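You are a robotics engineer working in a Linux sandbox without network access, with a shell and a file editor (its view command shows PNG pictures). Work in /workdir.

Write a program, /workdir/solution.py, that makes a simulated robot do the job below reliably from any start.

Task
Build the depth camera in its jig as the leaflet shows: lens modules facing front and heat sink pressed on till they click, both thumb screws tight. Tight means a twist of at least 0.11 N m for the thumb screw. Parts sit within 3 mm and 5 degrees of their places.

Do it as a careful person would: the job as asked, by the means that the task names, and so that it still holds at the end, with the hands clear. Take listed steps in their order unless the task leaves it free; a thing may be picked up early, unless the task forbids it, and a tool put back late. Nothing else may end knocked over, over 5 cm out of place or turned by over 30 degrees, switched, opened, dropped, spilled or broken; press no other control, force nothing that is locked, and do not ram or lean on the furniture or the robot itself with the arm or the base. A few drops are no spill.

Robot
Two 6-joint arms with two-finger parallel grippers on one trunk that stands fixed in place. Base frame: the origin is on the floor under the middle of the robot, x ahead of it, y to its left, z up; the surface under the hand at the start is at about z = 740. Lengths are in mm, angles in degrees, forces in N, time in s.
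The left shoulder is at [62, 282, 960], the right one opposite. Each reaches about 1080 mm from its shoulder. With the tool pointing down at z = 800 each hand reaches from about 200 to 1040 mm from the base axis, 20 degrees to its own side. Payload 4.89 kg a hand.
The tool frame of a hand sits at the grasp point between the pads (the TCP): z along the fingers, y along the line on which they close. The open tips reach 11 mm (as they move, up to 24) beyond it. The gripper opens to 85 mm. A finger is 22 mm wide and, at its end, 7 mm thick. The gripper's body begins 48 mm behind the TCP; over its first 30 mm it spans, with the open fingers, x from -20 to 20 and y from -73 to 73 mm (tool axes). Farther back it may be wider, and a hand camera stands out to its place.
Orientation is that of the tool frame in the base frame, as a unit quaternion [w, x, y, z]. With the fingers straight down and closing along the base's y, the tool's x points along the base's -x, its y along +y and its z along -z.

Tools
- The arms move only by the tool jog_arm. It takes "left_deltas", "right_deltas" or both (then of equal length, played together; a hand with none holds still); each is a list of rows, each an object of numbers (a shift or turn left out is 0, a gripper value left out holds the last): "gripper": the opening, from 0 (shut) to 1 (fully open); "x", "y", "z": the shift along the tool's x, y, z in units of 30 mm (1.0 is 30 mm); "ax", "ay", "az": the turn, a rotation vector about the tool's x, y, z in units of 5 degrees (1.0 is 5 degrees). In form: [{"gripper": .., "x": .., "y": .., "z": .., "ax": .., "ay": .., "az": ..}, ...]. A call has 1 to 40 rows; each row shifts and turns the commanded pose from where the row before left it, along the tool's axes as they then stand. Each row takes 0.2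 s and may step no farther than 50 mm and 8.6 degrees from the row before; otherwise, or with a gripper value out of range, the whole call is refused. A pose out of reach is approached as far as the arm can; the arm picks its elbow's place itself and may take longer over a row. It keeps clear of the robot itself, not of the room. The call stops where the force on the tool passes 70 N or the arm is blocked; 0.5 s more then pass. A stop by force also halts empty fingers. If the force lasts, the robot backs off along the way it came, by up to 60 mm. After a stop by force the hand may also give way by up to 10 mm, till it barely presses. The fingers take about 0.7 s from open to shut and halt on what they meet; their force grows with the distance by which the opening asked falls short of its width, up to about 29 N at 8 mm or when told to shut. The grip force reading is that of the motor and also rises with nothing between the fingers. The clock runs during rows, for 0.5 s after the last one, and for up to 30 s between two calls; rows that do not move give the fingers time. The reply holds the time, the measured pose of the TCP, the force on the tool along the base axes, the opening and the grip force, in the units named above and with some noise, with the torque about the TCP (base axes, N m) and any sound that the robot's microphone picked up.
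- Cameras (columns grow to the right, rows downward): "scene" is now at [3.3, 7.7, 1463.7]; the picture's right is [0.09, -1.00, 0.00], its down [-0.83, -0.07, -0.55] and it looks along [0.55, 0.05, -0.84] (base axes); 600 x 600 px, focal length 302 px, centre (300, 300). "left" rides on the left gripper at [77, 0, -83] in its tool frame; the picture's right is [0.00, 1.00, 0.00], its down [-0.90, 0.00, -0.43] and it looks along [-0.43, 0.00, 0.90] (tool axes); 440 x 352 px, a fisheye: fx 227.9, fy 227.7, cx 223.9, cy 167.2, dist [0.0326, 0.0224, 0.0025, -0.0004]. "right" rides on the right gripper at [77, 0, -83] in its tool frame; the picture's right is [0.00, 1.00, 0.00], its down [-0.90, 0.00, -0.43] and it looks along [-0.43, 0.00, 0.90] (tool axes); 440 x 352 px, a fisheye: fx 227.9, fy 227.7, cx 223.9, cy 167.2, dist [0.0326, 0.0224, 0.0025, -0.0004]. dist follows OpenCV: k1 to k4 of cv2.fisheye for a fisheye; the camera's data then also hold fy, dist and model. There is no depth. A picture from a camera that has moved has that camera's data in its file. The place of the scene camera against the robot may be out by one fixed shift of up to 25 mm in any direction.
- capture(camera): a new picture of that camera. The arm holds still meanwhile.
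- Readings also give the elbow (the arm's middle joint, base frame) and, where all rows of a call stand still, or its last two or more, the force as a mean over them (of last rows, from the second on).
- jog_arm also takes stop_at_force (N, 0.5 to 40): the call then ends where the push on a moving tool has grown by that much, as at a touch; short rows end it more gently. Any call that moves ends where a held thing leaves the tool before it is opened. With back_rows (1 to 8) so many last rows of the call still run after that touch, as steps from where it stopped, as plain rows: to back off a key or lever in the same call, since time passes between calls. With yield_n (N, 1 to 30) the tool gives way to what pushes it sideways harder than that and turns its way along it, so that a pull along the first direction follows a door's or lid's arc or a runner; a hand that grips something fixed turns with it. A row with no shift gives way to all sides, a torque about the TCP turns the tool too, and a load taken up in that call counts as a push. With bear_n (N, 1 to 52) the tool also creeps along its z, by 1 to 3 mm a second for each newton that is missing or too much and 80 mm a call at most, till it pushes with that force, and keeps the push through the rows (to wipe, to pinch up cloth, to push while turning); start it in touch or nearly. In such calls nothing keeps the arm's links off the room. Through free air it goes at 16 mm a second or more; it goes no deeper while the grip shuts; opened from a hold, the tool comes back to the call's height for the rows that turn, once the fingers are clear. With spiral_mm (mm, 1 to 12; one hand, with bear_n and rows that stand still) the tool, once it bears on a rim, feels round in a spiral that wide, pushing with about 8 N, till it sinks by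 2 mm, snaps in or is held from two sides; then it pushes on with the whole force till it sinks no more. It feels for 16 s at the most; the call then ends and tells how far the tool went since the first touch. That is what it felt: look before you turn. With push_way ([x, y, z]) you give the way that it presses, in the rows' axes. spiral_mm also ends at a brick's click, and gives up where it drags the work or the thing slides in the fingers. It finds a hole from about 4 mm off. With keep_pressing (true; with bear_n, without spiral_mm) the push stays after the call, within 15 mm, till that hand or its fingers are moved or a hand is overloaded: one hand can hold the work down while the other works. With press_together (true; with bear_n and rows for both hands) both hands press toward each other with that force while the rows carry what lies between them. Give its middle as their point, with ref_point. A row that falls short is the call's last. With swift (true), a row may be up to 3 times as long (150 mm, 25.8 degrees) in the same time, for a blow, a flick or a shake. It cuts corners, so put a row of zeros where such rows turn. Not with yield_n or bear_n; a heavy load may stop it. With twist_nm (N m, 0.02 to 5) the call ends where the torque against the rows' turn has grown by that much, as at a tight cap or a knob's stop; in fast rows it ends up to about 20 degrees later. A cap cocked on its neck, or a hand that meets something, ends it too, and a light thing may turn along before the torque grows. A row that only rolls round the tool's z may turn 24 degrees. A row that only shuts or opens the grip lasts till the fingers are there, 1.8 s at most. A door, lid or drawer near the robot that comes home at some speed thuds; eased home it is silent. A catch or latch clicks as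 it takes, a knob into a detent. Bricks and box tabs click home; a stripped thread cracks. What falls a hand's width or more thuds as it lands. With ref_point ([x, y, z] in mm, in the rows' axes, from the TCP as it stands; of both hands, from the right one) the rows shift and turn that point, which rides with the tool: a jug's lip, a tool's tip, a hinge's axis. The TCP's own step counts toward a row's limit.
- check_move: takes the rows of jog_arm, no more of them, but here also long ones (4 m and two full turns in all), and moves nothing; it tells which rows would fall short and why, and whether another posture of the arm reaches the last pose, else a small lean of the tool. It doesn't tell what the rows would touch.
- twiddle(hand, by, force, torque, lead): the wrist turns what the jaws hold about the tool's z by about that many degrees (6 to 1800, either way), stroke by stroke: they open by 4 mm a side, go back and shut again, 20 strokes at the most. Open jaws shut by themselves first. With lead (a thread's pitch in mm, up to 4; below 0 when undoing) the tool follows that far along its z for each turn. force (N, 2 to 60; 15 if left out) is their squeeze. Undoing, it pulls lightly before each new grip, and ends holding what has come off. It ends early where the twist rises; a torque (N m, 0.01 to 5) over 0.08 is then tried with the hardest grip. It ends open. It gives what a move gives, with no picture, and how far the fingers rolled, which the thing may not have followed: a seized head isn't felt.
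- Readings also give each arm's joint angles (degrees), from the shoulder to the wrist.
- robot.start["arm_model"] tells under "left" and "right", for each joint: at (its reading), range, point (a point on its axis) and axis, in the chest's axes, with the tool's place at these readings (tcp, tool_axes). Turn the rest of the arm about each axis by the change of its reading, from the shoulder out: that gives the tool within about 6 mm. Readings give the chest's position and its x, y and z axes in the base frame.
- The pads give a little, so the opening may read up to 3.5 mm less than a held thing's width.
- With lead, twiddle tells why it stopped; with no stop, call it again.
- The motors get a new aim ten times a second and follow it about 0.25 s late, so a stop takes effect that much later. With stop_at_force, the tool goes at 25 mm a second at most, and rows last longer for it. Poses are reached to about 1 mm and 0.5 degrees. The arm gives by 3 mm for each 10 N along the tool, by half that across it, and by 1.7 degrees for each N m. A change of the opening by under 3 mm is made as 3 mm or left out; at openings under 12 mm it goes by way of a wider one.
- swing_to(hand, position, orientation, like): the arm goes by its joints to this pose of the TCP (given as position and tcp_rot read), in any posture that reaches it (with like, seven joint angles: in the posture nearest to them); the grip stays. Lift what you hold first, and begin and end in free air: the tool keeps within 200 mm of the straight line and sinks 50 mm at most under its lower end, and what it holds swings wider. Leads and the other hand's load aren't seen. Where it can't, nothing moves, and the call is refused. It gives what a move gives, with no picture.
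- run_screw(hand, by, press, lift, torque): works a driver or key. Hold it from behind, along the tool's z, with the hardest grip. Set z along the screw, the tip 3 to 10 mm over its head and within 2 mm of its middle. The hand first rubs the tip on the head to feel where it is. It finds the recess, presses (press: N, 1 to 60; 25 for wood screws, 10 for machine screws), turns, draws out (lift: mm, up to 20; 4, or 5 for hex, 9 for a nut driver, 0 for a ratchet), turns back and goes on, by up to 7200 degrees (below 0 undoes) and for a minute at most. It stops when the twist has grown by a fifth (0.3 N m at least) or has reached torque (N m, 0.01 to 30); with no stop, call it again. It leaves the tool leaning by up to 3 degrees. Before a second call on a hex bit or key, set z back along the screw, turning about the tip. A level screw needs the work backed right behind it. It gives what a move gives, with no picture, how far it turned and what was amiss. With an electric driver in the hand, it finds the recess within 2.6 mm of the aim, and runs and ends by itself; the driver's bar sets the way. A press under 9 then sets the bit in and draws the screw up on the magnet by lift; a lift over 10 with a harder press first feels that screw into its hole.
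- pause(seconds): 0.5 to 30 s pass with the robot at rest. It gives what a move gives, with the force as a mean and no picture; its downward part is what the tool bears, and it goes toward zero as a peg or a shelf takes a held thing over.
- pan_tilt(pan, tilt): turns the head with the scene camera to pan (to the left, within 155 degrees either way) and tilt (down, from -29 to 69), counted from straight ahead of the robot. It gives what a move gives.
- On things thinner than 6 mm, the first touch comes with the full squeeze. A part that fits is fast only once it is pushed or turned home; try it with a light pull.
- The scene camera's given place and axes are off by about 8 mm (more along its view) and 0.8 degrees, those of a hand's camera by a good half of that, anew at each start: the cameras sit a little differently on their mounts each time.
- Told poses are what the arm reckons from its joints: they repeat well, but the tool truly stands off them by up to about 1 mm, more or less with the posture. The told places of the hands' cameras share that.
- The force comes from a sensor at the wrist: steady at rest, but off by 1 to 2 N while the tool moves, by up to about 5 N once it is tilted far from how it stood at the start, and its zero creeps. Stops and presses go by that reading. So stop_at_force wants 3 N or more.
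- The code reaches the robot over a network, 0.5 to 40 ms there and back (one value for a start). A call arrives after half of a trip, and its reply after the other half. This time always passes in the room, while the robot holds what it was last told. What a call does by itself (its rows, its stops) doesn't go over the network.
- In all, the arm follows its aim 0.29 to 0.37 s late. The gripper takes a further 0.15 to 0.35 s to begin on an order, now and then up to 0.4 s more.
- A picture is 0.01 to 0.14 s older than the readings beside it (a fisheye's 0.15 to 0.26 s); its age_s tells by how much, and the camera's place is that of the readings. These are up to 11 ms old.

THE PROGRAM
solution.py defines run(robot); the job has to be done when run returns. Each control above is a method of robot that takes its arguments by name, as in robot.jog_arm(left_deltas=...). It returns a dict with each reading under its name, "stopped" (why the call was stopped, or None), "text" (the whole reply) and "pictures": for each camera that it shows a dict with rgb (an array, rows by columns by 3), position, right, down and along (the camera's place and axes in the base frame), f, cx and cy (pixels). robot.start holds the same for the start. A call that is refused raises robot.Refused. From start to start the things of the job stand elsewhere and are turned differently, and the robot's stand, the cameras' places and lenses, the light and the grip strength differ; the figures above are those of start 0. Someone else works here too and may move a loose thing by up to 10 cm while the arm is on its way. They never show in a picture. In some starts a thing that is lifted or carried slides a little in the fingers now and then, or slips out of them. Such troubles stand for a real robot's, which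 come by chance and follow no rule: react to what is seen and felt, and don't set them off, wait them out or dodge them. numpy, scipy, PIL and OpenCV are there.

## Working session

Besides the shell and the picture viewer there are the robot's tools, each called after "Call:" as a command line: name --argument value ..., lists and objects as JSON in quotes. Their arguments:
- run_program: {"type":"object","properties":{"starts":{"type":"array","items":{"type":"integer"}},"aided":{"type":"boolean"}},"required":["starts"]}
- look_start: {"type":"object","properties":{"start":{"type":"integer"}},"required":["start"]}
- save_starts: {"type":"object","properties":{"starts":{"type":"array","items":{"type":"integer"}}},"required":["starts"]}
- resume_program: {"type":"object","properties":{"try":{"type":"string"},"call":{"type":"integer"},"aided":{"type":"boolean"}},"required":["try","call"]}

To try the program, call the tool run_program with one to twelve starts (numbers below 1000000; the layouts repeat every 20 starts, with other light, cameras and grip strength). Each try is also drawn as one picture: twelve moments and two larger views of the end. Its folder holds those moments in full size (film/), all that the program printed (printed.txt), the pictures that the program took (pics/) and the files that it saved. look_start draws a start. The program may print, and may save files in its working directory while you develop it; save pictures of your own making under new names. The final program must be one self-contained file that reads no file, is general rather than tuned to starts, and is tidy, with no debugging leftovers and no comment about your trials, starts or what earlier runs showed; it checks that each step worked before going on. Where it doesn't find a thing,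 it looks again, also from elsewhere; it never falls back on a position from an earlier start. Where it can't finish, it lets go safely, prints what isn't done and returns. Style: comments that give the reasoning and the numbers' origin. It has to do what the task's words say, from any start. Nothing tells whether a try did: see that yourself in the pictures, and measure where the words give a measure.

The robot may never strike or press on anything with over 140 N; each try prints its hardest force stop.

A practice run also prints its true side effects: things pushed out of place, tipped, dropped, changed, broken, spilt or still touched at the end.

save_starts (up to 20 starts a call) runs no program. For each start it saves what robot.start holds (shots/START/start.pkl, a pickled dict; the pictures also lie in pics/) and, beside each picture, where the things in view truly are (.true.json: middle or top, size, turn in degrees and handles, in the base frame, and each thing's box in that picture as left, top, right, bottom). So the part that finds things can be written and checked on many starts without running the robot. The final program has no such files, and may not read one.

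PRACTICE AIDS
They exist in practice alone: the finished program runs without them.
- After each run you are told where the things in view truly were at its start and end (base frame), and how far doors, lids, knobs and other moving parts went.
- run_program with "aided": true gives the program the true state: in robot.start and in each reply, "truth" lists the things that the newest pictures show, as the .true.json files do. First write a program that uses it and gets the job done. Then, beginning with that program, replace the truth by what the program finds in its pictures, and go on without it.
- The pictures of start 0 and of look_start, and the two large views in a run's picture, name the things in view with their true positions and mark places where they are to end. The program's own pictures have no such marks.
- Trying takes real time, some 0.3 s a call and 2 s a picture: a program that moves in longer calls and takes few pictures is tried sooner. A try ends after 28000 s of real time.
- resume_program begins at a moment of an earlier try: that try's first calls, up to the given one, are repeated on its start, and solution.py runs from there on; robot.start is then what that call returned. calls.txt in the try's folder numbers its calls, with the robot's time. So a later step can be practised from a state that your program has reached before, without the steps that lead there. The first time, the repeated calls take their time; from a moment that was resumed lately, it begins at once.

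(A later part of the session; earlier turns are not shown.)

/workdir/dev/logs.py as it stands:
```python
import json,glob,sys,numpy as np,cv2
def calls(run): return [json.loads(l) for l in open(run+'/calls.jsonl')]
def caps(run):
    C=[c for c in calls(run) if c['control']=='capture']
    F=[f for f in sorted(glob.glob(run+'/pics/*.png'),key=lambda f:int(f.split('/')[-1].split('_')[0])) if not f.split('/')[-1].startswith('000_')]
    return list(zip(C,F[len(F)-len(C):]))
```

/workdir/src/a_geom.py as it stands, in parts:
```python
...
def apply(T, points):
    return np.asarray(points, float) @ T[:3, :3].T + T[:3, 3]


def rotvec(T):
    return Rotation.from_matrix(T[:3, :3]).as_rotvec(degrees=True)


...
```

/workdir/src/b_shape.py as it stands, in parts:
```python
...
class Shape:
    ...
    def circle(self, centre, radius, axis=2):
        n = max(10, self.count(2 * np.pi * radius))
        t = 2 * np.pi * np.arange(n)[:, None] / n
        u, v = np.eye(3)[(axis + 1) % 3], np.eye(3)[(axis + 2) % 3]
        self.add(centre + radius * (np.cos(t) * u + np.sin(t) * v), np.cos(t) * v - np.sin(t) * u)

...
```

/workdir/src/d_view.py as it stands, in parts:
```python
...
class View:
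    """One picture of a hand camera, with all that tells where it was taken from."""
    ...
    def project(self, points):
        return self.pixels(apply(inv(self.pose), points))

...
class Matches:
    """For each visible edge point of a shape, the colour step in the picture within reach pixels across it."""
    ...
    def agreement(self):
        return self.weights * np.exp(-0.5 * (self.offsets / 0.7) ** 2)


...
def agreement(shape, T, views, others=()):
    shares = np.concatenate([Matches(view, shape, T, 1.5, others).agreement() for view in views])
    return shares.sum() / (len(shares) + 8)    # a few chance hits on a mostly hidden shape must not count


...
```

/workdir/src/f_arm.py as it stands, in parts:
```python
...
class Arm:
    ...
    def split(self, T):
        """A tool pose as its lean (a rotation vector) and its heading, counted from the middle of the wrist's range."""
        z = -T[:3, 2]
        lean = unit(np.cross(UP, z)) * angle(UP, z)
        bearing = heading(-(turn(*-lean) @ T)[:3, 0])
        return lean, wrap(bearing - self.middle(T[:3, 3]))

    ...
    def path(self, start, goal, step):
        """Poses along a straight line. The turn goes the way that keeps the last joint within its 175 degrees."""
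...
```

View /workdir/v/m.png

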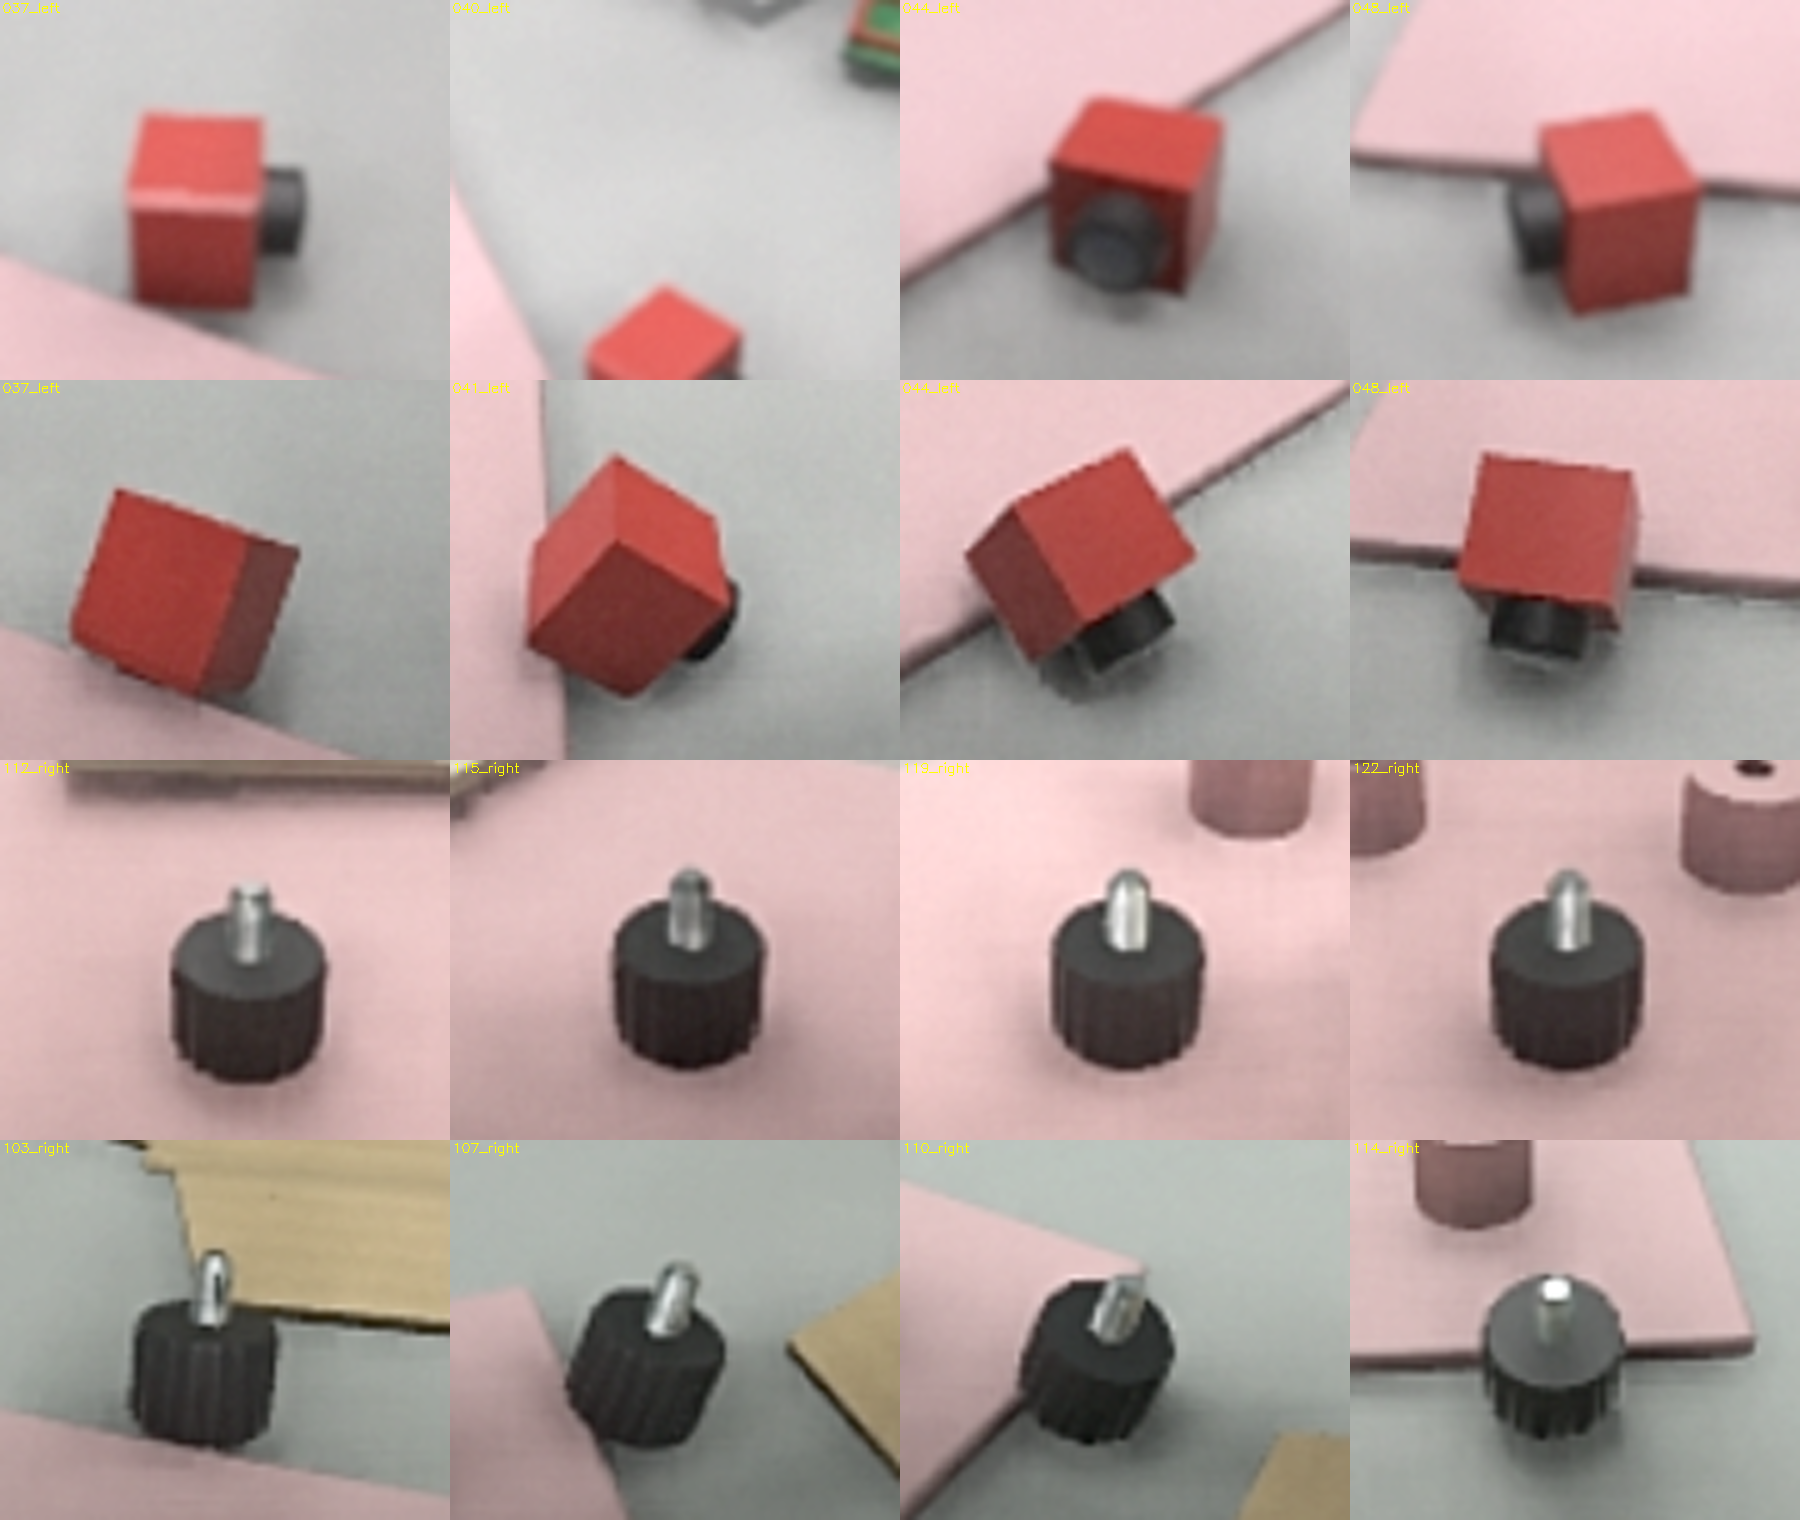

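Call:
run_program --starts '[10,11,14,15,16,17,18,19]' --aided true

```text
start 10: the program ran to its end; ended at 118 s after 83 calls; force stops 0; side effects: none; picture: runs/011_start10/film.png
truly, at the start (base frame, mm): circuit board middle [557.0, 337.0, 751.0], turned -68.0 degrees; face plate middle [601.0, -259.0, 761.0], turned -89.0 degrees; camera cover middle [747.0, -242.0, 755.0], turned 10.0 degrees; lens module middle [657.0, 164.0, 754.0], turned -156.0 degrees; lens module middle [631.0, 286.0, 754.0], turned -103.0 degrees; lens module middle [653.0, 209.0, 754.0], turned 139.0 degrees; heat sink middle [716.0, 319.0, 754.0], turned -70.0 degrees; thumb screw middle [678.0, -362.0, 763.0], turned 91.0 degrees; thumb screw middle [738.0, -361.0, 763.0], turned 91.0 degrees; parts pad middle [676.0, -287.0, 750.0], turned -89.0 degrees; parts pad middle [701.0, 244.0, 746.0], turned -70.0 degrees; treat box lid flap middle [710.0, -439.0, 741.0], turned to 0.0 degrees (shut 90.0, open 0.0); camera case middle [745.0, -20.0, 768.0], turned -90.0 degrees; black plug middle [680.0, 459.0, 746.0], turned -90.0 degrees; black lead middle [587.0, 505.0, 743.0]; treat box left lid wing middle [599.0, -537.0, 741.0], turned to 0.0 degrees (shut 90.0, open 0.0)
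truly, at the end (base frame, mm): circuit board middle [557.0, 337.0, 751.0], turned -68.0 degrees; face plate middle [601.0, -259.0, 761.0], turned -89.0 degrees; camera cover middle [747.0, -242.0, 755.0], turned 10.0 degrees; lens module middle [657.0, 164.0, 754.0], turned -156.0 degrees; lens module middle [631.0, 286.0, 754.0], turned -103.0 degrees; lens module middle [653.0, 209.0, 754.0], turned 139.0 degrees; heat sink middle [716.0, 319.0, 754.0], turned -70.0 degrees; thumb screw middle [678.0, -362.0, 763.0], turned 91.0 degrees; thumb screw middle [738.0, -361.0, 763.0], turned 91.0 degrees; black lead middle [587.0, 505.0, 743.0]; treat box left lid wing middle [599.0, -537.0, 741.0], turned to 0.0 degrees (shut 90.0, open 0.0); treat box left back ear middle [590.0, -646.0, 741.0], turned to 0.0 degrees (shut 90.0, open 0.0); black plug middle [680.0, 459.0, 746.0], turned -90.0 degrees; black plug middle [680.0, 551.0, 746.0], turned -90.0 degrees; green plug middle [680.0, 590.0, 746.0], turned -90.0 degrees; treat box lid flap middle [710.0, -439.0, 741.0], turned to 0.0 degrees (shut 90.0, open 0.0)
truly, parts that move: treat box lid flap turns from 90 (shut) to 0 (open) degrees: 0 at the start, 0 to 0 on the way, 0 at the end; treat box left lid wing turns from 90 (shut) to 0 (open) degrees: 0 at the start, 0 to 0 on the way, 0 at the end; treat box left back ear turns from 90 (shut) to 0 (open) degrees: 0 at the start, 0 to 0 on the way, 0 at the end; treat box lid turns from 90 (shut) to 0 (open) degrees: 0 at the start, 0 to 0 on the way, 0 at the end; treat box right lid wing turns from 90 (shut) to 0 (open) degrees: 0 at the start, 0 to 0 on the way, 0 at the end; treat box back wall turns from 90 (shut) to 0 (open) degrees: -0 at the start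, -0 to -0 on the way, -0 at the end; treat box right back ear turns from 90 (shut) to 0 (open) degrees: 0 at the start, 0 to 0 on the way, 0 at the end

start 11: the program ran to its end; ended at 122 s after 83 calls; force stops 0; side effects: none; picture: runs/011_start11/film.png
truly, at the start (base frame, mm): circuit board middle [762.0, 361.0, 751.0], turned 170.0 degrees; face plate middle [529.0, -174.0, 761.0], turned -98.0 degrees; camera cover middle [688.0, -126.0, 754.0], turned 83.0 degrees; lens module middle [563.0, 148.0, 749.0], turned -94.0 degrees; lens module middle [571.0, 383.0, 754.0], turned -96.0 degrees; lens module middle [564.0, 318.0, 754.0], turned -96.0 degrees; heat sink middle [673.0, 373.0, 754.0], turned -96.0 degrees; thumb screw middle [588.0, -288.0, 763.0], turned 82.0 degrees; thumb screw middle [630.0, -289.0, 756.0], turned -155.0 degrees; parts pad middle [599.0, -214.0, 750.0], turned -98.0 degrees; camera case middle [645.0, 30.0, 768.0], turned -90.0 degrees; black plug middle [580.0, 509.0, 746.0], turned -90.0 degrees; camera leaflet middle [903.0, -6.0, 873.0], turned -91.0 degrees; parts pad middle [627.0, 312.0, 746.0], turned -96.0 degrees; black plug middle [580.0, 601.0, 746.0], turned -90.0 degrees; treat box lid flap middle [610.0, -389.0, 741.0], turned to 0.0 degrees (shut 90.0, open 0.0)
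truly, at the end (base frame, mm): circuit board middle [762.0, 361.0, 751.0], turned 170.0 degrees; face plate middle [529.0, -174.0, 761.0], turned -98.0 degrees; camera cover middle [688.0, -126.0, 754.0], turned 83.0 degrees; lens module middle [563.0, 148.0, 749.0], turned -94.0 degrees; lens module middle [571.0, 383.0, 754.0], turned -96.0 degrees; lens module middle [564.0, 318.0, 754.0], turned -96.0 degrees; heat sink middle [673.0, 373.0, 754.0], turned -96.0 degrees; thumb screw middle [588.0, -288.0, 763.0], turned 82.0 degrees; thumb screw middle [630.0, -289.0, 756.0], turned -155.0 degrees; treat box left lid wing middle [499.0, -487.0, 741.0], turned to 0.0 degrees (shut 90.0, open 0.0); black lead middle [487.0, 555.0, 743.0]; treat box left back ear middle [490.0, -596.0, 741.0], turned to 0.0 degrees (shut 90.0, open 0.0); black plug middle [580.0, 509.0, 746.0], turned -90.0 degrees; treat box lid middle [610.0, -490.0, 741.0], turned to 0.0 degrees (shut 90.0, open 0.0); black plug middle [580.0, 601.0, 746.0], turned -90.0 degrees; treat box lid flap middle [610.0, -389.0, 741.0], turned to 0.0 degrees (shut 90.0, open 0.0)
truly, parts that move: treat box lid flap turns from 90 (shut) to 0 (open) degrees: 0 at the start, 0 to 0 on the way, 0 at the end; treat box left lid wing turns from 90 (shut) to 0 (open) degrees: 0 at the start, 0 to 0 on the way, 0 at the end; treat box left back ear turns from 90 (shut) to 0 (open) degrees: 0 at the start, 0 to 0 on the way, 0 at the end; treat box lid turns from 90 (shut) to 0 (open) degrees: 0 at the start, 0 to 0 on the way, 0 at the end; treat box back wall turns from 90 (shut) to 0 (open) degrees: -0 at the start, -0 to -0 on the way, -0 at the end; treat box right lid wing turns from 90 (shut) to 0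 (open) degrees: 0 at the start, 0 to 0 on the way, 0 at the end

start 14: the program ran to its end; ended at 125 s after 83 calls; force stops 0; side effects: none; picture: runs/011_start14/film.png
truly, at the start (base frame, mm): circuit board middle [698.0, 243.0, 759.0], turned 70.0 degrees; face plate middle [587.0, -202.0, 761.0], turned -94.0 degrees; camera cover middle [483.0, -32.0, 753.0], turned 56.0 degrees; lens module middle [559.0, 218.0, 754.0], turned -72.0 degrees; lens module middle [512.0, 358.0, 754.0], turned -92.0 degrees; lens module middle [538.0, 280.0, 754.0], turned -72.0 degrees; heat sink middle [616.0, 374.0, 754.0], turned -72.0 degrees; thumb screw middle [654.0, -345.0, 756.0], turned 172.0 degrees; thumb screw middle [724.0, -334.0, 756.0], turned 100.0 degrees; black plug middle [580.0, 509.0, 746.0], turned -90.0 degrees; parts pad middle [598.0, 299.0, 746.0], turned -72.0 degrees; camera case middle [645.0, 30.0, 768.0], turned -90.0 degrees; black lead middle [487.0, 555.0, 743.0]; black plug middle [580.0, 601.0, 746.0], turned -90.0 degrees; parts pad middle [660.0, -237.0, 750.0], turned -94.0 degrees; green plug middle [580.0, 640.0, 746.0], turned -90.0 degrees
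truly, at the end (base frame, mm): circuit board middle [698.0, 243.0, 759.0], turned 70.0 degrees; face plate middle [587.0, -202.0, 761.0], turned -94.0 degrees; camera cover middle [483.0, -32.0, 753.0], turned 56.0 degrees; lens module middle [559.0, 218.0, 754.0], turned -72.0 degrees; lens module middle [512.0, 358.0, 754.0], turned -92.0 degrees; lens module middle [538.0, 280.0, 754.0], turned -72.0 degrees; heat sink middle [616.0, 374.0, 754.0], turned -72.0 degrees; thumb screw middle [654.0, -345.0, 756.0], turned 172.0 degrees; thumb screw middle [724.0, -334.0, 756.0], turned 100.0 degrees; treat box left lid wing middle [499.0, -487.0, 741.0], turned to 0.0 degrees (shut 90.0, open 0.0); black lead middle [487.0, 555.0, 743.0]; treat box left back ear middle [490.0, -596.0, 741.0], turned to 0.0 degrees (shut 90.0, open 0.0); black plug middle [580.0, 509.0, 746.0], turned -90.0 degrees; treat box lid middle [610.0, -490.0, 741.0], turned to 0.0 degrees (shut 90.0, open 0.0); black plug middle [580.0, 601.0, 746.0], turned -90.0 degrees; treat box lid flap middle [610.0, -389.0, 741.0], turned to 0.0 degrees (shut 90.0, open 0.0)
truly, parts that move: treat box left lid wing turns from 90 (shut) to 0 (open) degrees: 0 at the start, 0 to 0 on the way, 0 at the end; treat box left back ear turns from 90 (shut) to 0 (open) degrees: 0 at the start, 0 to 0 on the way, 0 at the end; treat box lid turns from 90 (shut) to 0 (open) degrees: 0 at the start, 0 to 0 on the way, 0 at the end; treat box lid flap turns from 90 (shut) to 0 (open) degrees: 0 at the start, 0 to 0 on the way, 0 at the end; treat box back wall turns from 90 (shut) to 0 (open) degrees: -0 at the start, -0 to -0 on the way, -0 at the end; treat box right lid wing turns from 90 (shut) to 0 (open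) degrees: 0 at the start, 0 to 0 on the way, 0 at the end; treat box right back ear turns from 90 (shut) to 0 (open) degrees: 0 at the start, 0 to 0 on the way, 0 at the end

start 15: the program ran to its end; ended at 119 s after 83 calls; force stops 0; side effects: none; picture: runs/011_start15/film.png
truly, at the start (base frame, mm): circuit board middle [580.0, 34.0, 748.0], turned -55.0 degrees; face plate middle [583.0, -269.0, 761.0], turned -65.0 degrees; camera cover middle [652.0, -199.0, 755.0], turned 110.0 degrees; lens module middle [608.0, 166.0, 754.0], turned -46.0 degrees; lens module middle [616.0, 330.0, 754.0], turned 5.0 degrees; lens module middle [617.0, 252.0, 754.0], turned -91.0 degrees; heat sink middle [706.0, 329.0, 754.0], turned -177.0 degrees; thumb screw middle [696.0, -333.0, 763.0], turned 115.0 degrees; thumb screw middle [765.0, -320.0, 756.0], turned 172.0 degrees; parts pad middle [664.0, -265.0, 750.0], turned -65.0 degrees; camera case middle [745.0, -20.0, 768.0], turned -90.0 degrees; parts pad middle [680.0, 252.0, 746.0], turned -91.0 degrees; treat box lid flap middle [710.0, -439.0, 741.0], turned to 0.0 degrees (shut 90.0, open 0.0); black plug middle [680.0, 459.0, 746.0], turned -90.0 degrees; black lead middle [587.0, 505.0, 743.0]; treat box left lid wing middle [599.0, -537.0, 741.0], turned to 0.0 degrees (shut 90.0, open 0.0)
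truly, at the end (base frame, mm): circuit board middle [580.0, 34.0, 748.0], turned -55.0 degrees; face plate middle [583.0, -269.0, 761.0], turned -65.0 degrees; camera cover middle [652.0, -199.0, 755.0], turned 110.0 degrees; lens module middle [608.0, 166.0, 754.0], turned -46.0 degrees; lens module middle [616.0, 330.0, 754.0], turned 5.0 degrees; lens module middle [617.0, 252.0, 754.0], turned -91.0 degrees; heat sink middle [706.0, 329.0, 754.0], turned -177.0 degrees; thumb screw middle [696.0, -333.0, 763.0], turned 115.0 degrees; thumb screw middle [765.0, -320.0, 756.0], turned 172.0 degrees; black lead middle [587.0, 505.0, 743.0]; treat box left lid wing middle [599.0, -537.0, 741.0], turned to 0.0 degrees (shut 90.0, open 0.0); treat box left back ear middle [590.0, -646.0, 741.0], turned to 0.0 degrees (shut 90.0, open 0.0); black plug middle [680.0, 459.0, 746.0], turned -90.0 degrees; black plug middle [680.0, 551.0, 746.0], turned -90.0 degrees; green plug middle [680.0, 590.0, 746.0], turned -90.0 degrees; treat box lid flap middle [710.0, -439.0, 741.0], turned to 0.0 degrees (shut 90.0, open 0.0)
truly, parts that move: treat box lid flap turns from 90 (shut) to 0 (open) degrees: 0 at the start, 0 to 0 on the way, 0 at the end; treat box left lid wing turns from 90 (shut) to 0 (open) degrees: 0 at the start, 0 to 0 on the way, 0 at the end; treat box left back ear turns from 90 (shut) to 0 (open) degrees: 0 at the start, 0 to 0 on the way, 0 at the end; treat box lid turns from 90 (shut) to 0 (open) degrees: 0 at the start, 0 to 0 on the way, 0 at the end; treat box right lid wing turns from 90 (shut) to 0 (open) degrees: 0 at the start, 0 to 0 on the way, 0 at the end; treat box back wall turns from 90 (shut) to 0 (open) degrees: -0 at the start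, -0 to -0 on the way, -0 at the end

start 16: the program ran to its end; ended at 138 s after 96 calls; force stops 0; side effects: none; picture: runs/011_start16/film.png
truly, at the start (base frame, mm): circuit board middle [724.0, 233.0, 758.0], turned 90.0 degrees; face plate middle [526.0, -109.0, 761.0], turned -96.0 degrees; camera cover middle [679.0, -116.0, 755.0], turned 145.0 degrees; lens module middle [561.0, 176.0, 752.0], turned -111.0 degrees; lens module middle [559.0, 366.0, 754.0], turned -88.0 degrees; lens module middle [562.0, 301.0, 754.0], turned -88.0 degrees; heat sink middle [653.0, 365.0, 754.0], turned 87.0 degrees; thumb screw middle [601.0, -217.0, 763.0], turned -71.0 degrees; thumb screw middle [649.0, -228.0, 763.0], turned 84.0 degrees; parts pad middle [624.0, 303.0, 746.0], turned -88.0 degrees; black plug middle [630.0, 559.0, 746.0], turned -90.0 degrees; parts pad middle [597.0, -147.0, 750.0], turned -96.0 degrees; black lead middle [537.0, 605.0, 743.0]; black plug middle [630.0, 651.0, 746.0], turned -90.0 degrees; camera case middle [695.0, 80.0, 768.0], turned -90.0 degrees; treat box lid flap middle [660.0, -339.0, 741.0], turned to 0.0 degrees (shut 90.0, open 0.0)
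truly, at the end (base frame, mm): circuit board middle [724.0, 233.0, 758.0], turned 90.0 degrees; face plate middle [526.0, -109.0, 761.0], turned -96.0 degrees; camera cover middle [679.0, -116.0, 755.0], turned 145.0 degrees; lens module middle [561.0, 176.0, 752.0], turned -111.0 degrees; lens module middle [559.0, 366.0, 754.0], turned -88.0 degrees; lens module middle [562.0, 301.0, 754.0], turned -88.0 degrees; heat sink middle [653.0, 365.0, 754.0], turned 87.0 degrees; thumb screw middle [601.0, -217.0, 763.0], turned -71.0 degrees; thumb screw middle [649.0, -228.0, 763.0], turned 84.0 degrees; treat box left lid wing middle [549.0, -437.0, 741.0], turned to 0.0 degrees (shut 90.0, open 0.0); treat box left back ear middle [540.0, -546.0, 741.0], turned to 0.0 degrees (shut 90.0, open 0.0); black lead middle [537.0, 605.0, 743.0]; treat box left side middle [539.0, -657.0, 741.0], turned to 0.0 degrees (shut 90.0, open 0.0); black plug middle [630.0, 559.0, 746.0], turned -90.0 degrees; treat box lid middle [660.0, -440.0, 741.0], turned to 0.0 degrees (shut 90.0, open 0.0); treat box back wall middle [660.0, -546.0, 741.0], turned to -0.0 degrees (shut 90.0, open 0.0)
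truly, parts that move: treat box lid flap turns from 90 (shut) to 0 (open) degrees: 0 at the start, 0 to 0 on the way, 0 at the end; treat box left lid wing turns from 90 (shut) to 0 (open) degrees: 0 at the start, 0 to 0 on the way, 0 at the end; treat box left back ear turns from 90 (shut) to 0 (open) degrees: 0 at the start, 0 to 0 on the way, 0 at the end; treat box left side turns from 90 (shut) to 0 (open) degrees: 0 at the start, 0 to 0 on the way, 0 at the end; treat box lid turns from 90 (shut) to 0 (open) degrees: 0 at the start, 0 to 0 on the way, 0 at the end; treat box back wall turns from 90 (shut) to 0 (open) degrees: -0 at the start, -0 to -0 on the way, -0 at the end; treat box right lid wing turns from 90 (shut) to 0 (open) degrees: 0 at the start, 0 to 0 on the way, 0 at the end

start 17: the program ran to its end; ended at 124 s after 83 calls; force stops 0; side effects: none; picture: runs/011_start17/film.png
truly, at the start (base frame, mm): circuit board middle [422.0, 183.0, 751.0], turned 156.0 degrees; face plate middle [490.0, -108.0, 761.0], turned -88.0 degrees; camera cover middle [449.0, 29.0, 752.0], turned -169.0 degrees; lens module middle [474.0, 285.0, 754.0], turned -129.0 degrees; lens module middle [480.0, 393.0, 754.0], turned -93.0 degrees; lens module middle [476.0, 329.0, 754.0], turned -93.0 degrees; heat sink middle [582.0, 388.0, 754.0], turned -93.0 degrees; thumb screw middle [570.0, -210.0, 763.0], turned 92.0 degrees; thumb screw middle [630.0, -208.0, 763.0], turned 92.0 degrees; parts pad middle [539.0, 325.0, 746.0], turned -93.0 degrees; black plug middle [530.0, 559.0, 746.0], turned -90.0 degrees; camera case middle [595.0, 80.0, 768.0], turned -90.0 degrees; parts pad middle [567.0, -135.0, 750.0], turned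 -88.0 degrees; black plug middle [530.0, 651.0, 746.0], turned -90.0 degrees; black lead middle [437.0, 605.0, 743.0]; camera leaflet middle [838.0, 155.0, 873.0], turned -95.0 degrees
truly, at the end (base frame, mm): circuit board middle [422.0, 183.0, 751.0], turned 156.0 degrees; face plate middle [490.0, -108.0, 761.0], turned -88.0 degrees; camera cover middle [449.0, 29.0, 752.0], turned -169.0 degrees; lens module middle [474.0, 285.0, 754.0], turned -129.0 degrees; lens module middle [480.0, 393.0, 754.0], turned -93.0 degrees; lens module middle [476.0, 329.0, 754.0], turned -93.0 degrees; heat sink middle [582.0, 388.0, 754.0], turned -93.0 degrees; thumb screw middle [570.0, -210.0, 763.0], turned 92.0 degrees; thumb screw middle [630.0, -208.0, 763.0], turned 92.0 degrees; treat box left lid wing middle [449.0, -437.0, 741.0], turned to 0.0 degrees (shut 90.0, open 0.0); treat box left back ear middle [440.0, -546.0, 741.0], turned to 0.0 degrees (shut 90.0, open 0.0); black lead middle [437.0, 605.0, 743.0]; black plug middle [530.0, 559.0, 746.0], turned -90.0 degrees; treat box lid middle [560.0, -440.0, 741.0], turned to 0.0 degrees (shut 90.0, open 0.0); treat box back wall middle [560.0, -546.0, 741.0], turned to -0.0 degrees (shut 90.0, open 0.0); treat box left side middle [439.0, -657.0, 741.0], turned to 0.0 degrees (shut 90.0, open 0.0)
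truly, parts that move: treat box left lid wing turns from 90 (shut) to 0 (open) degrees: 0 at the start, 0 to 0 on the way, 0 at the end; treat box left back ear turns from 90 (shut) to 0 (open) degrees: 0 at the start, 0 to 0 on the way, 0 at the end; treat box lid turns from 90 (shut) to 0 (open) degrees: 0 at the start, 0 to 0 on the way, 0 at the end; treat box back wall turns from 90 (shut) to 0 (open) degrees: -0 at the start, -0 to -0 on the way, -0 at the end; treat box left side turns from 90 (shut) to 0 (open) degrees: 0 at the start, 0 to 0 on the way, 0 at the end; treat box lid flap turns from 90 (shut) to 0 (open) degrees: 0 at the start, 0 to 0 on the way, 0 at the end; treat box right lid wing turns from 90 (shut) to 0 (open) degrees: 0 at the start, 0 to 0 on the way, 0 at the end

start 18: the program ran to its end; ended at 121 s after 83 calls; force stops 0; side effects: none; picture: runs/011_start18/film.png
truly, at the start (base frame, mm): circuit board middle [694.0, 407.0, 751.0], turned -28.0 degrees; face plate middle [507.0, -151.0, 761.0], turned -85.0 degrees; camera cover middle [609.0, -110.0, 755.0], turned 129.0 degrees; lens module middle [474.0, 106.0, 749.0], turned 21.0 degrees; lens module middle [500.0, 387.0, 754.0], turned -86.0 degrees; lens module middle [505.0, 322.0, 754.0], turned -86.0 degrees; heat sink middle [603.0, 394.0, 754.0], turned -86.0 degrees; thumb screw middle [609.0, -264.0, 756.0], turned 67.0 degrees; thumb screw middle [670.0, -255.0, 756.0], turned -71.0 degrees; camera case middle [595.0, 80.0, 768.0], turned -90.0 degrees; parts pad middle [585.0, -174.0, 750.0], turned -85.0 degrees; camera leaflet middle [850.0, 13.0, 873.0], turned -83.0 degrees; parts pad middle [567.0, 327.0, 746.0], turned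 -86.0 degrees; black plug middle [530.0, 559.0, 746.0], turned -90.0 degrees; treat box lid flap middle [560.0, -339.0, 741.0], turned to 0.0 degrees (shut 90.0, open 0.0); black lead middle [437.0, 605.0, 743.0]
truly, at the end (base frame, mm): circuit board middle [694.0, 407.0, 751.0], turned -28.0 degrees; face plate middle [507.0, -151.0, 761.0], turned -85.0 degrees; camera cover middle [609.0, -110.0, 755.0], turned 129.0 degrees; lens module middle [474.0, 106.0, 749.0], turned 21.0 degrees; lens module middle [500.0, 387.0, 754.0], turned -86.0 degrees; lens module middle [505.0, 322.0, 754.0], turned -86.0 degrees; heat sink middle [603.0, 394.0, 754.0], turned -86.0 degrees; treat box left lid wing middle [449.0, -437.0, 741.0], turned to 0.0 degrees (shut 90.0, open 0.0); treat box left back ear middle [440.0, -546.0, 741.0], turned to 0.0 degrees (shut 90.0, open 0.0); black lead middle [437.0, 605.0, 743.0]; black plug middle [530.0, 559.0, 746.0], turned -90.0 degrees; treat box lid middle [560.0, -440.0, 741.0], turned to 0.0 degrees (shut 90.0, open 0.0); treat box back wall middle [560.0, -546.0, 741.0], turned to -0.0 degrees (shut 90.0, open 0.0); treat box left side middle [439.0, -657.0, 741.0], turned to 0.0 degrees (shut 90.0, open 0.0); black plug middle [530.0, 651.0, 746.0], turned -90.0 degrees; treat box lid flap middle [560.0, -339.0, 741.0], turned to 0.0 degrees (shut 90.0, open 0.0)
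truly, parts that move: treat box lid flap turns from 90 (shut) to 0 (open) degrees: 0 at the start, 0 to 0 on the way, 0 at the end; treat box left lid wing turns from 90 (shut) to 0 (open) degrees: 0 at the start, 0 to 0 on the way, 0 at the end; treat box left back ear turns from 90 (shut) to 0 (open) degrees: 0 at the start, 0 to 0 on the way, 0 at the end; treat box lid turns from 90 (shut) to 0 (open) degrees: 0 at the start, 0 to 0 on the way, 0 at the end; treat box back wall turns from 90 (shut) to 0 (open) degrees: -0 at the start, -0 to -0 on the way, -0 at the end; treat box left side turns from 90 (shut) to 0 (open) degrees: 0 at the start, 0 to 0 on the way, 0 at the end; treat box right lid wing turns from 90 (shut) to 0 (open) degrees: 0 at the start, 0 to 0 on the way, 0 at the end

start 19: the program ran to its end; ended at 118 s after 83 calls; force stops 0; side effects: none; picture: runs/011_start19/film.png
truly, at the start (base frame, mm): circuit board middle [522.0, 133.0, 761.0], turned 118.0 degrees; face plate middle [463.0, -279.0, 761.0], turned -82.0 degrees; camera cover middle [642.0, -247.0, 754.0], turned 7.0 degrees; lens module middle [439.0, 113.0, 754.0], turned -91.0 degrees; lens module middle [441.0, 243.0, 754.0], turned -91.0 degrees; lens module middle [440.0, 178.0, 754.0], turned -91.0 degrees; heat sink middle [544.0, 242.0, 754.0], turned -91.0 degrees; thumb screw middle [552.0, -373.0, 763.0], turned 98.0 degrees; thumb screw middle [637.0, -365.0, 754.0], turned 96.0 degrees; parts pad middle [542.0, -298.0, 750.0], turned -82.0 degrees; camera case middle [595.0, -70.0, 768.0], turned -90.0 degrees; parts pad middle [503.0, 177.0, 746.0], turned -91.0 degrees; treat box lid flap middle [560.0, -489.0, 741.0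], turned to 0.0 degrees (shut 90.0, open 0.0); black plug middle [530.0, 409.0, 746.0], turned -90.0 degrees; camera leaflet middle [831.0, 7.0, 873.0], turned -86.0 degrees; treat box lid middle [560.0, -590.0, 741.0], turned to 0.0 degrees (shut 90.0, open 0.0)
truly, at the end (base frame, mm): circuit board middle [522.0, 133.0, 761.0], turned 118.0 degrees; face plate middle [463.0, -279.0, 761.0], turned -82.0 degrees; camera cover middle [642.0, -247.0, 754.0], turned 7.0 degrees; lens module middle [439.0, 113.0, 754.0], turned -91.0 degrees; lens module middle [441.0, 243.0, 754.0], turned -91.0 degrees; lens module middle [440.0, 178.0, 754.0], turned -91.0 degrees; heat sink middle [544.0, 242.0, 754.0], turned -91.0 degrees; thumb screw middle [552.0, -373.0, 763.0], turned 98.0 degrees; thumb screw middle [637.0, -365.0, 754.0], turned 96.0 degrees; black lead middle [437.0, 455.0, 743.0]; black plug middle [530.0, 501.0, 746.0], turned -90.0 degrees; treat box left lid wing middle [449.0, -587.0, 741.0], turned to 0.0 degrees (shut 90.0, open 0.0); green plug middle [530.0, 540.0, 746.0], turned -90.0 degrees; black plug middle [530.0, 409.0, 746.0], turned -90.0 degrees; treat box lid flap middle [560.0, -489.0, 741.0], turned to 0.0 degrees (shut 90.0, open 0.0); treat box lid middle [560.0, -590.0, 741.0], turned to 0.0 degrees (shut 90.0, open 0.0)
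truly, parts that move: treat box lid flap turns from 90 (shut) to 0 (open) degrees: 0 at the start, 0 to 0 on the way, 0 at the end; treat box lid turns from 90 (shut) to 0 (open) degrees: 0 at the start, 0 to 0 on the way, 0 at the end; treat box left lid wing turns from 90 (shut) to 0 (open) degrees: 0 at the start, 0 to 0 on the way, 0 at the end; treat box left back ear turns from 90 (shut) to 0 (open) degrees: 0 at the start, 0 to 0 on the way, 0 at the end; treat box back wall turns from 90 (shut) to 0 (open) degrees: -0 at the start, -0 to -0 on the way, -0 at the end; treat box right lid wing turns from 90 (shut) to 0 (open) degrees: 0 at the start, 0 to 0 on the way, 0 at the end
```

```bash
cd /workdir
cat > dev/data.py <<'E'
import sys,glob,json,os,pickle,time
sys.path.insert(0,'/workdir/dev')
from logs import *
OFFLINE=True
for _f in sorted(glob.glob('/workdir/src/*.py')): exec(compile(open(_f).read(),_f,'exec'))
def fmt(T): return '%s %s'%(np.round(T[:3,3],2).tolist(),np.round(rotvec(T),2).tolist())
def tile(ims,cols):
    H=max(i.shape[0] for i in ims);W=max(i.shape[1] for i in ims)
    M=np.zeros((H*((len(ims)+cols-1)//cols),W*cols,3),np.uint8)
    for k,i in enumerate(ims): M[k//cols*H:k//cols*H+i.shape[0],k%cols*W:k%cols*W+i.shape[1]]=i
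    return M
class FakeArm:
    def __init__(s,side): s.side=side; s.gap=85; s.mount_error=np.eye(4); s.sign=1 if side=='left' else -1
def rundir(s): return [d for d in glob.glob(f'/workdir/runs/0*_start{s}') if d.split('/')[-1][:3] in('009','010','011')][0]
def load(run,mounts=True,logged=False):
    s=None
    if isinstance(run,int): s=run; run=rundir(run)
    arms={k:FakeArm(k) for k in('left','right')}; V=[]
    for c,f in caps(run):
        p=json.load(open(f[:-4]+'.json')); p['rgb']=cv2.imread(f)[...,::-1].copy(); a=arms[c['side']]; a.gap=c['gap']
        if logged: a.mount_error=np.array(c['mount'])
        v=View(p,a); v.tag=c['tag'] or ''; v.truth=c.get('truth',[]); v.name=f.split('/')[-1][:-4]; v.stack=c['stack']; v.file=f; V.append(v)
    if mounts and s is not None and os.path.exists('/workdir/dev/mounts.pkl'):
        M=pickle.load(open('/workdir/dev/mounts.pkl','rb'))
        for k in arms: arms[k].mount_error,arms[k].case=M[s,k]
    return arms,V
def true(V,name):
    return [t for v in V for t in v.truth if t['name']==name]
def overlay(v,shape,T,sc=4,pad=8,reach=1.5,others=(),size=None,dots=True):
    m=Matches(v,shape,T,reach,others); q=v.project(apply(T,m.points))
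    if not len(q): return np.zeros((10,10,3),np.uint8)
    lo=np.maximum(q.min(0).astype(int)-pad,0); hi=q.max(0).astype(int)+pad
    if size: sc=size/max(hi-lo)
    im=cv2.resize((255*(v.rgb[lo[1]:hi[1],lo[0]:hi[0],::-1]/255.)**.7).astype(np.uint8),None,fx=sc,fy=sc,interpolation=cv2.INTER_CUBIC)
    if dots:
        for p,ww in zip(q,m.agreement()): cv2.circle(im,tuple(((p-lo+.5)*sc*16-8).astype(int)),14,(0,255,0) if ww>.3 else (0,0,255),-1,cv2.LINE_AA,4)
    return im[::-1,::-1].copy()
def label(im,t):
    im=np.ascontiguousarray(im); cv2.putText(im,str(t),(2,12),0,.45,(0,0,0),3); cv2.putText(im,str(t),(2,12),0,.45,(0,255,255),1); return im
E
cat > /tmp/a.py <<'E'
exec(open('/workdir/dev/data.py').read())
ims=[]
for s in (0,13):
    arms,V=load(s)
    for v in V:
        if v.tag in('first','survey') or v.tag=='calib' and s==0 and v.arm.side=='left' or 'cover' in v.tag and s==13 and len(ims)<16: ims.append(label(v.rgb[::-1,::-1,::-1],f'{s} {v.tag[:8]} {v.name}'))
cv2.imwrite('v/m.png',tile(ims,4))
E
python3 /tmp/a.py
```

```text
(no output)
```

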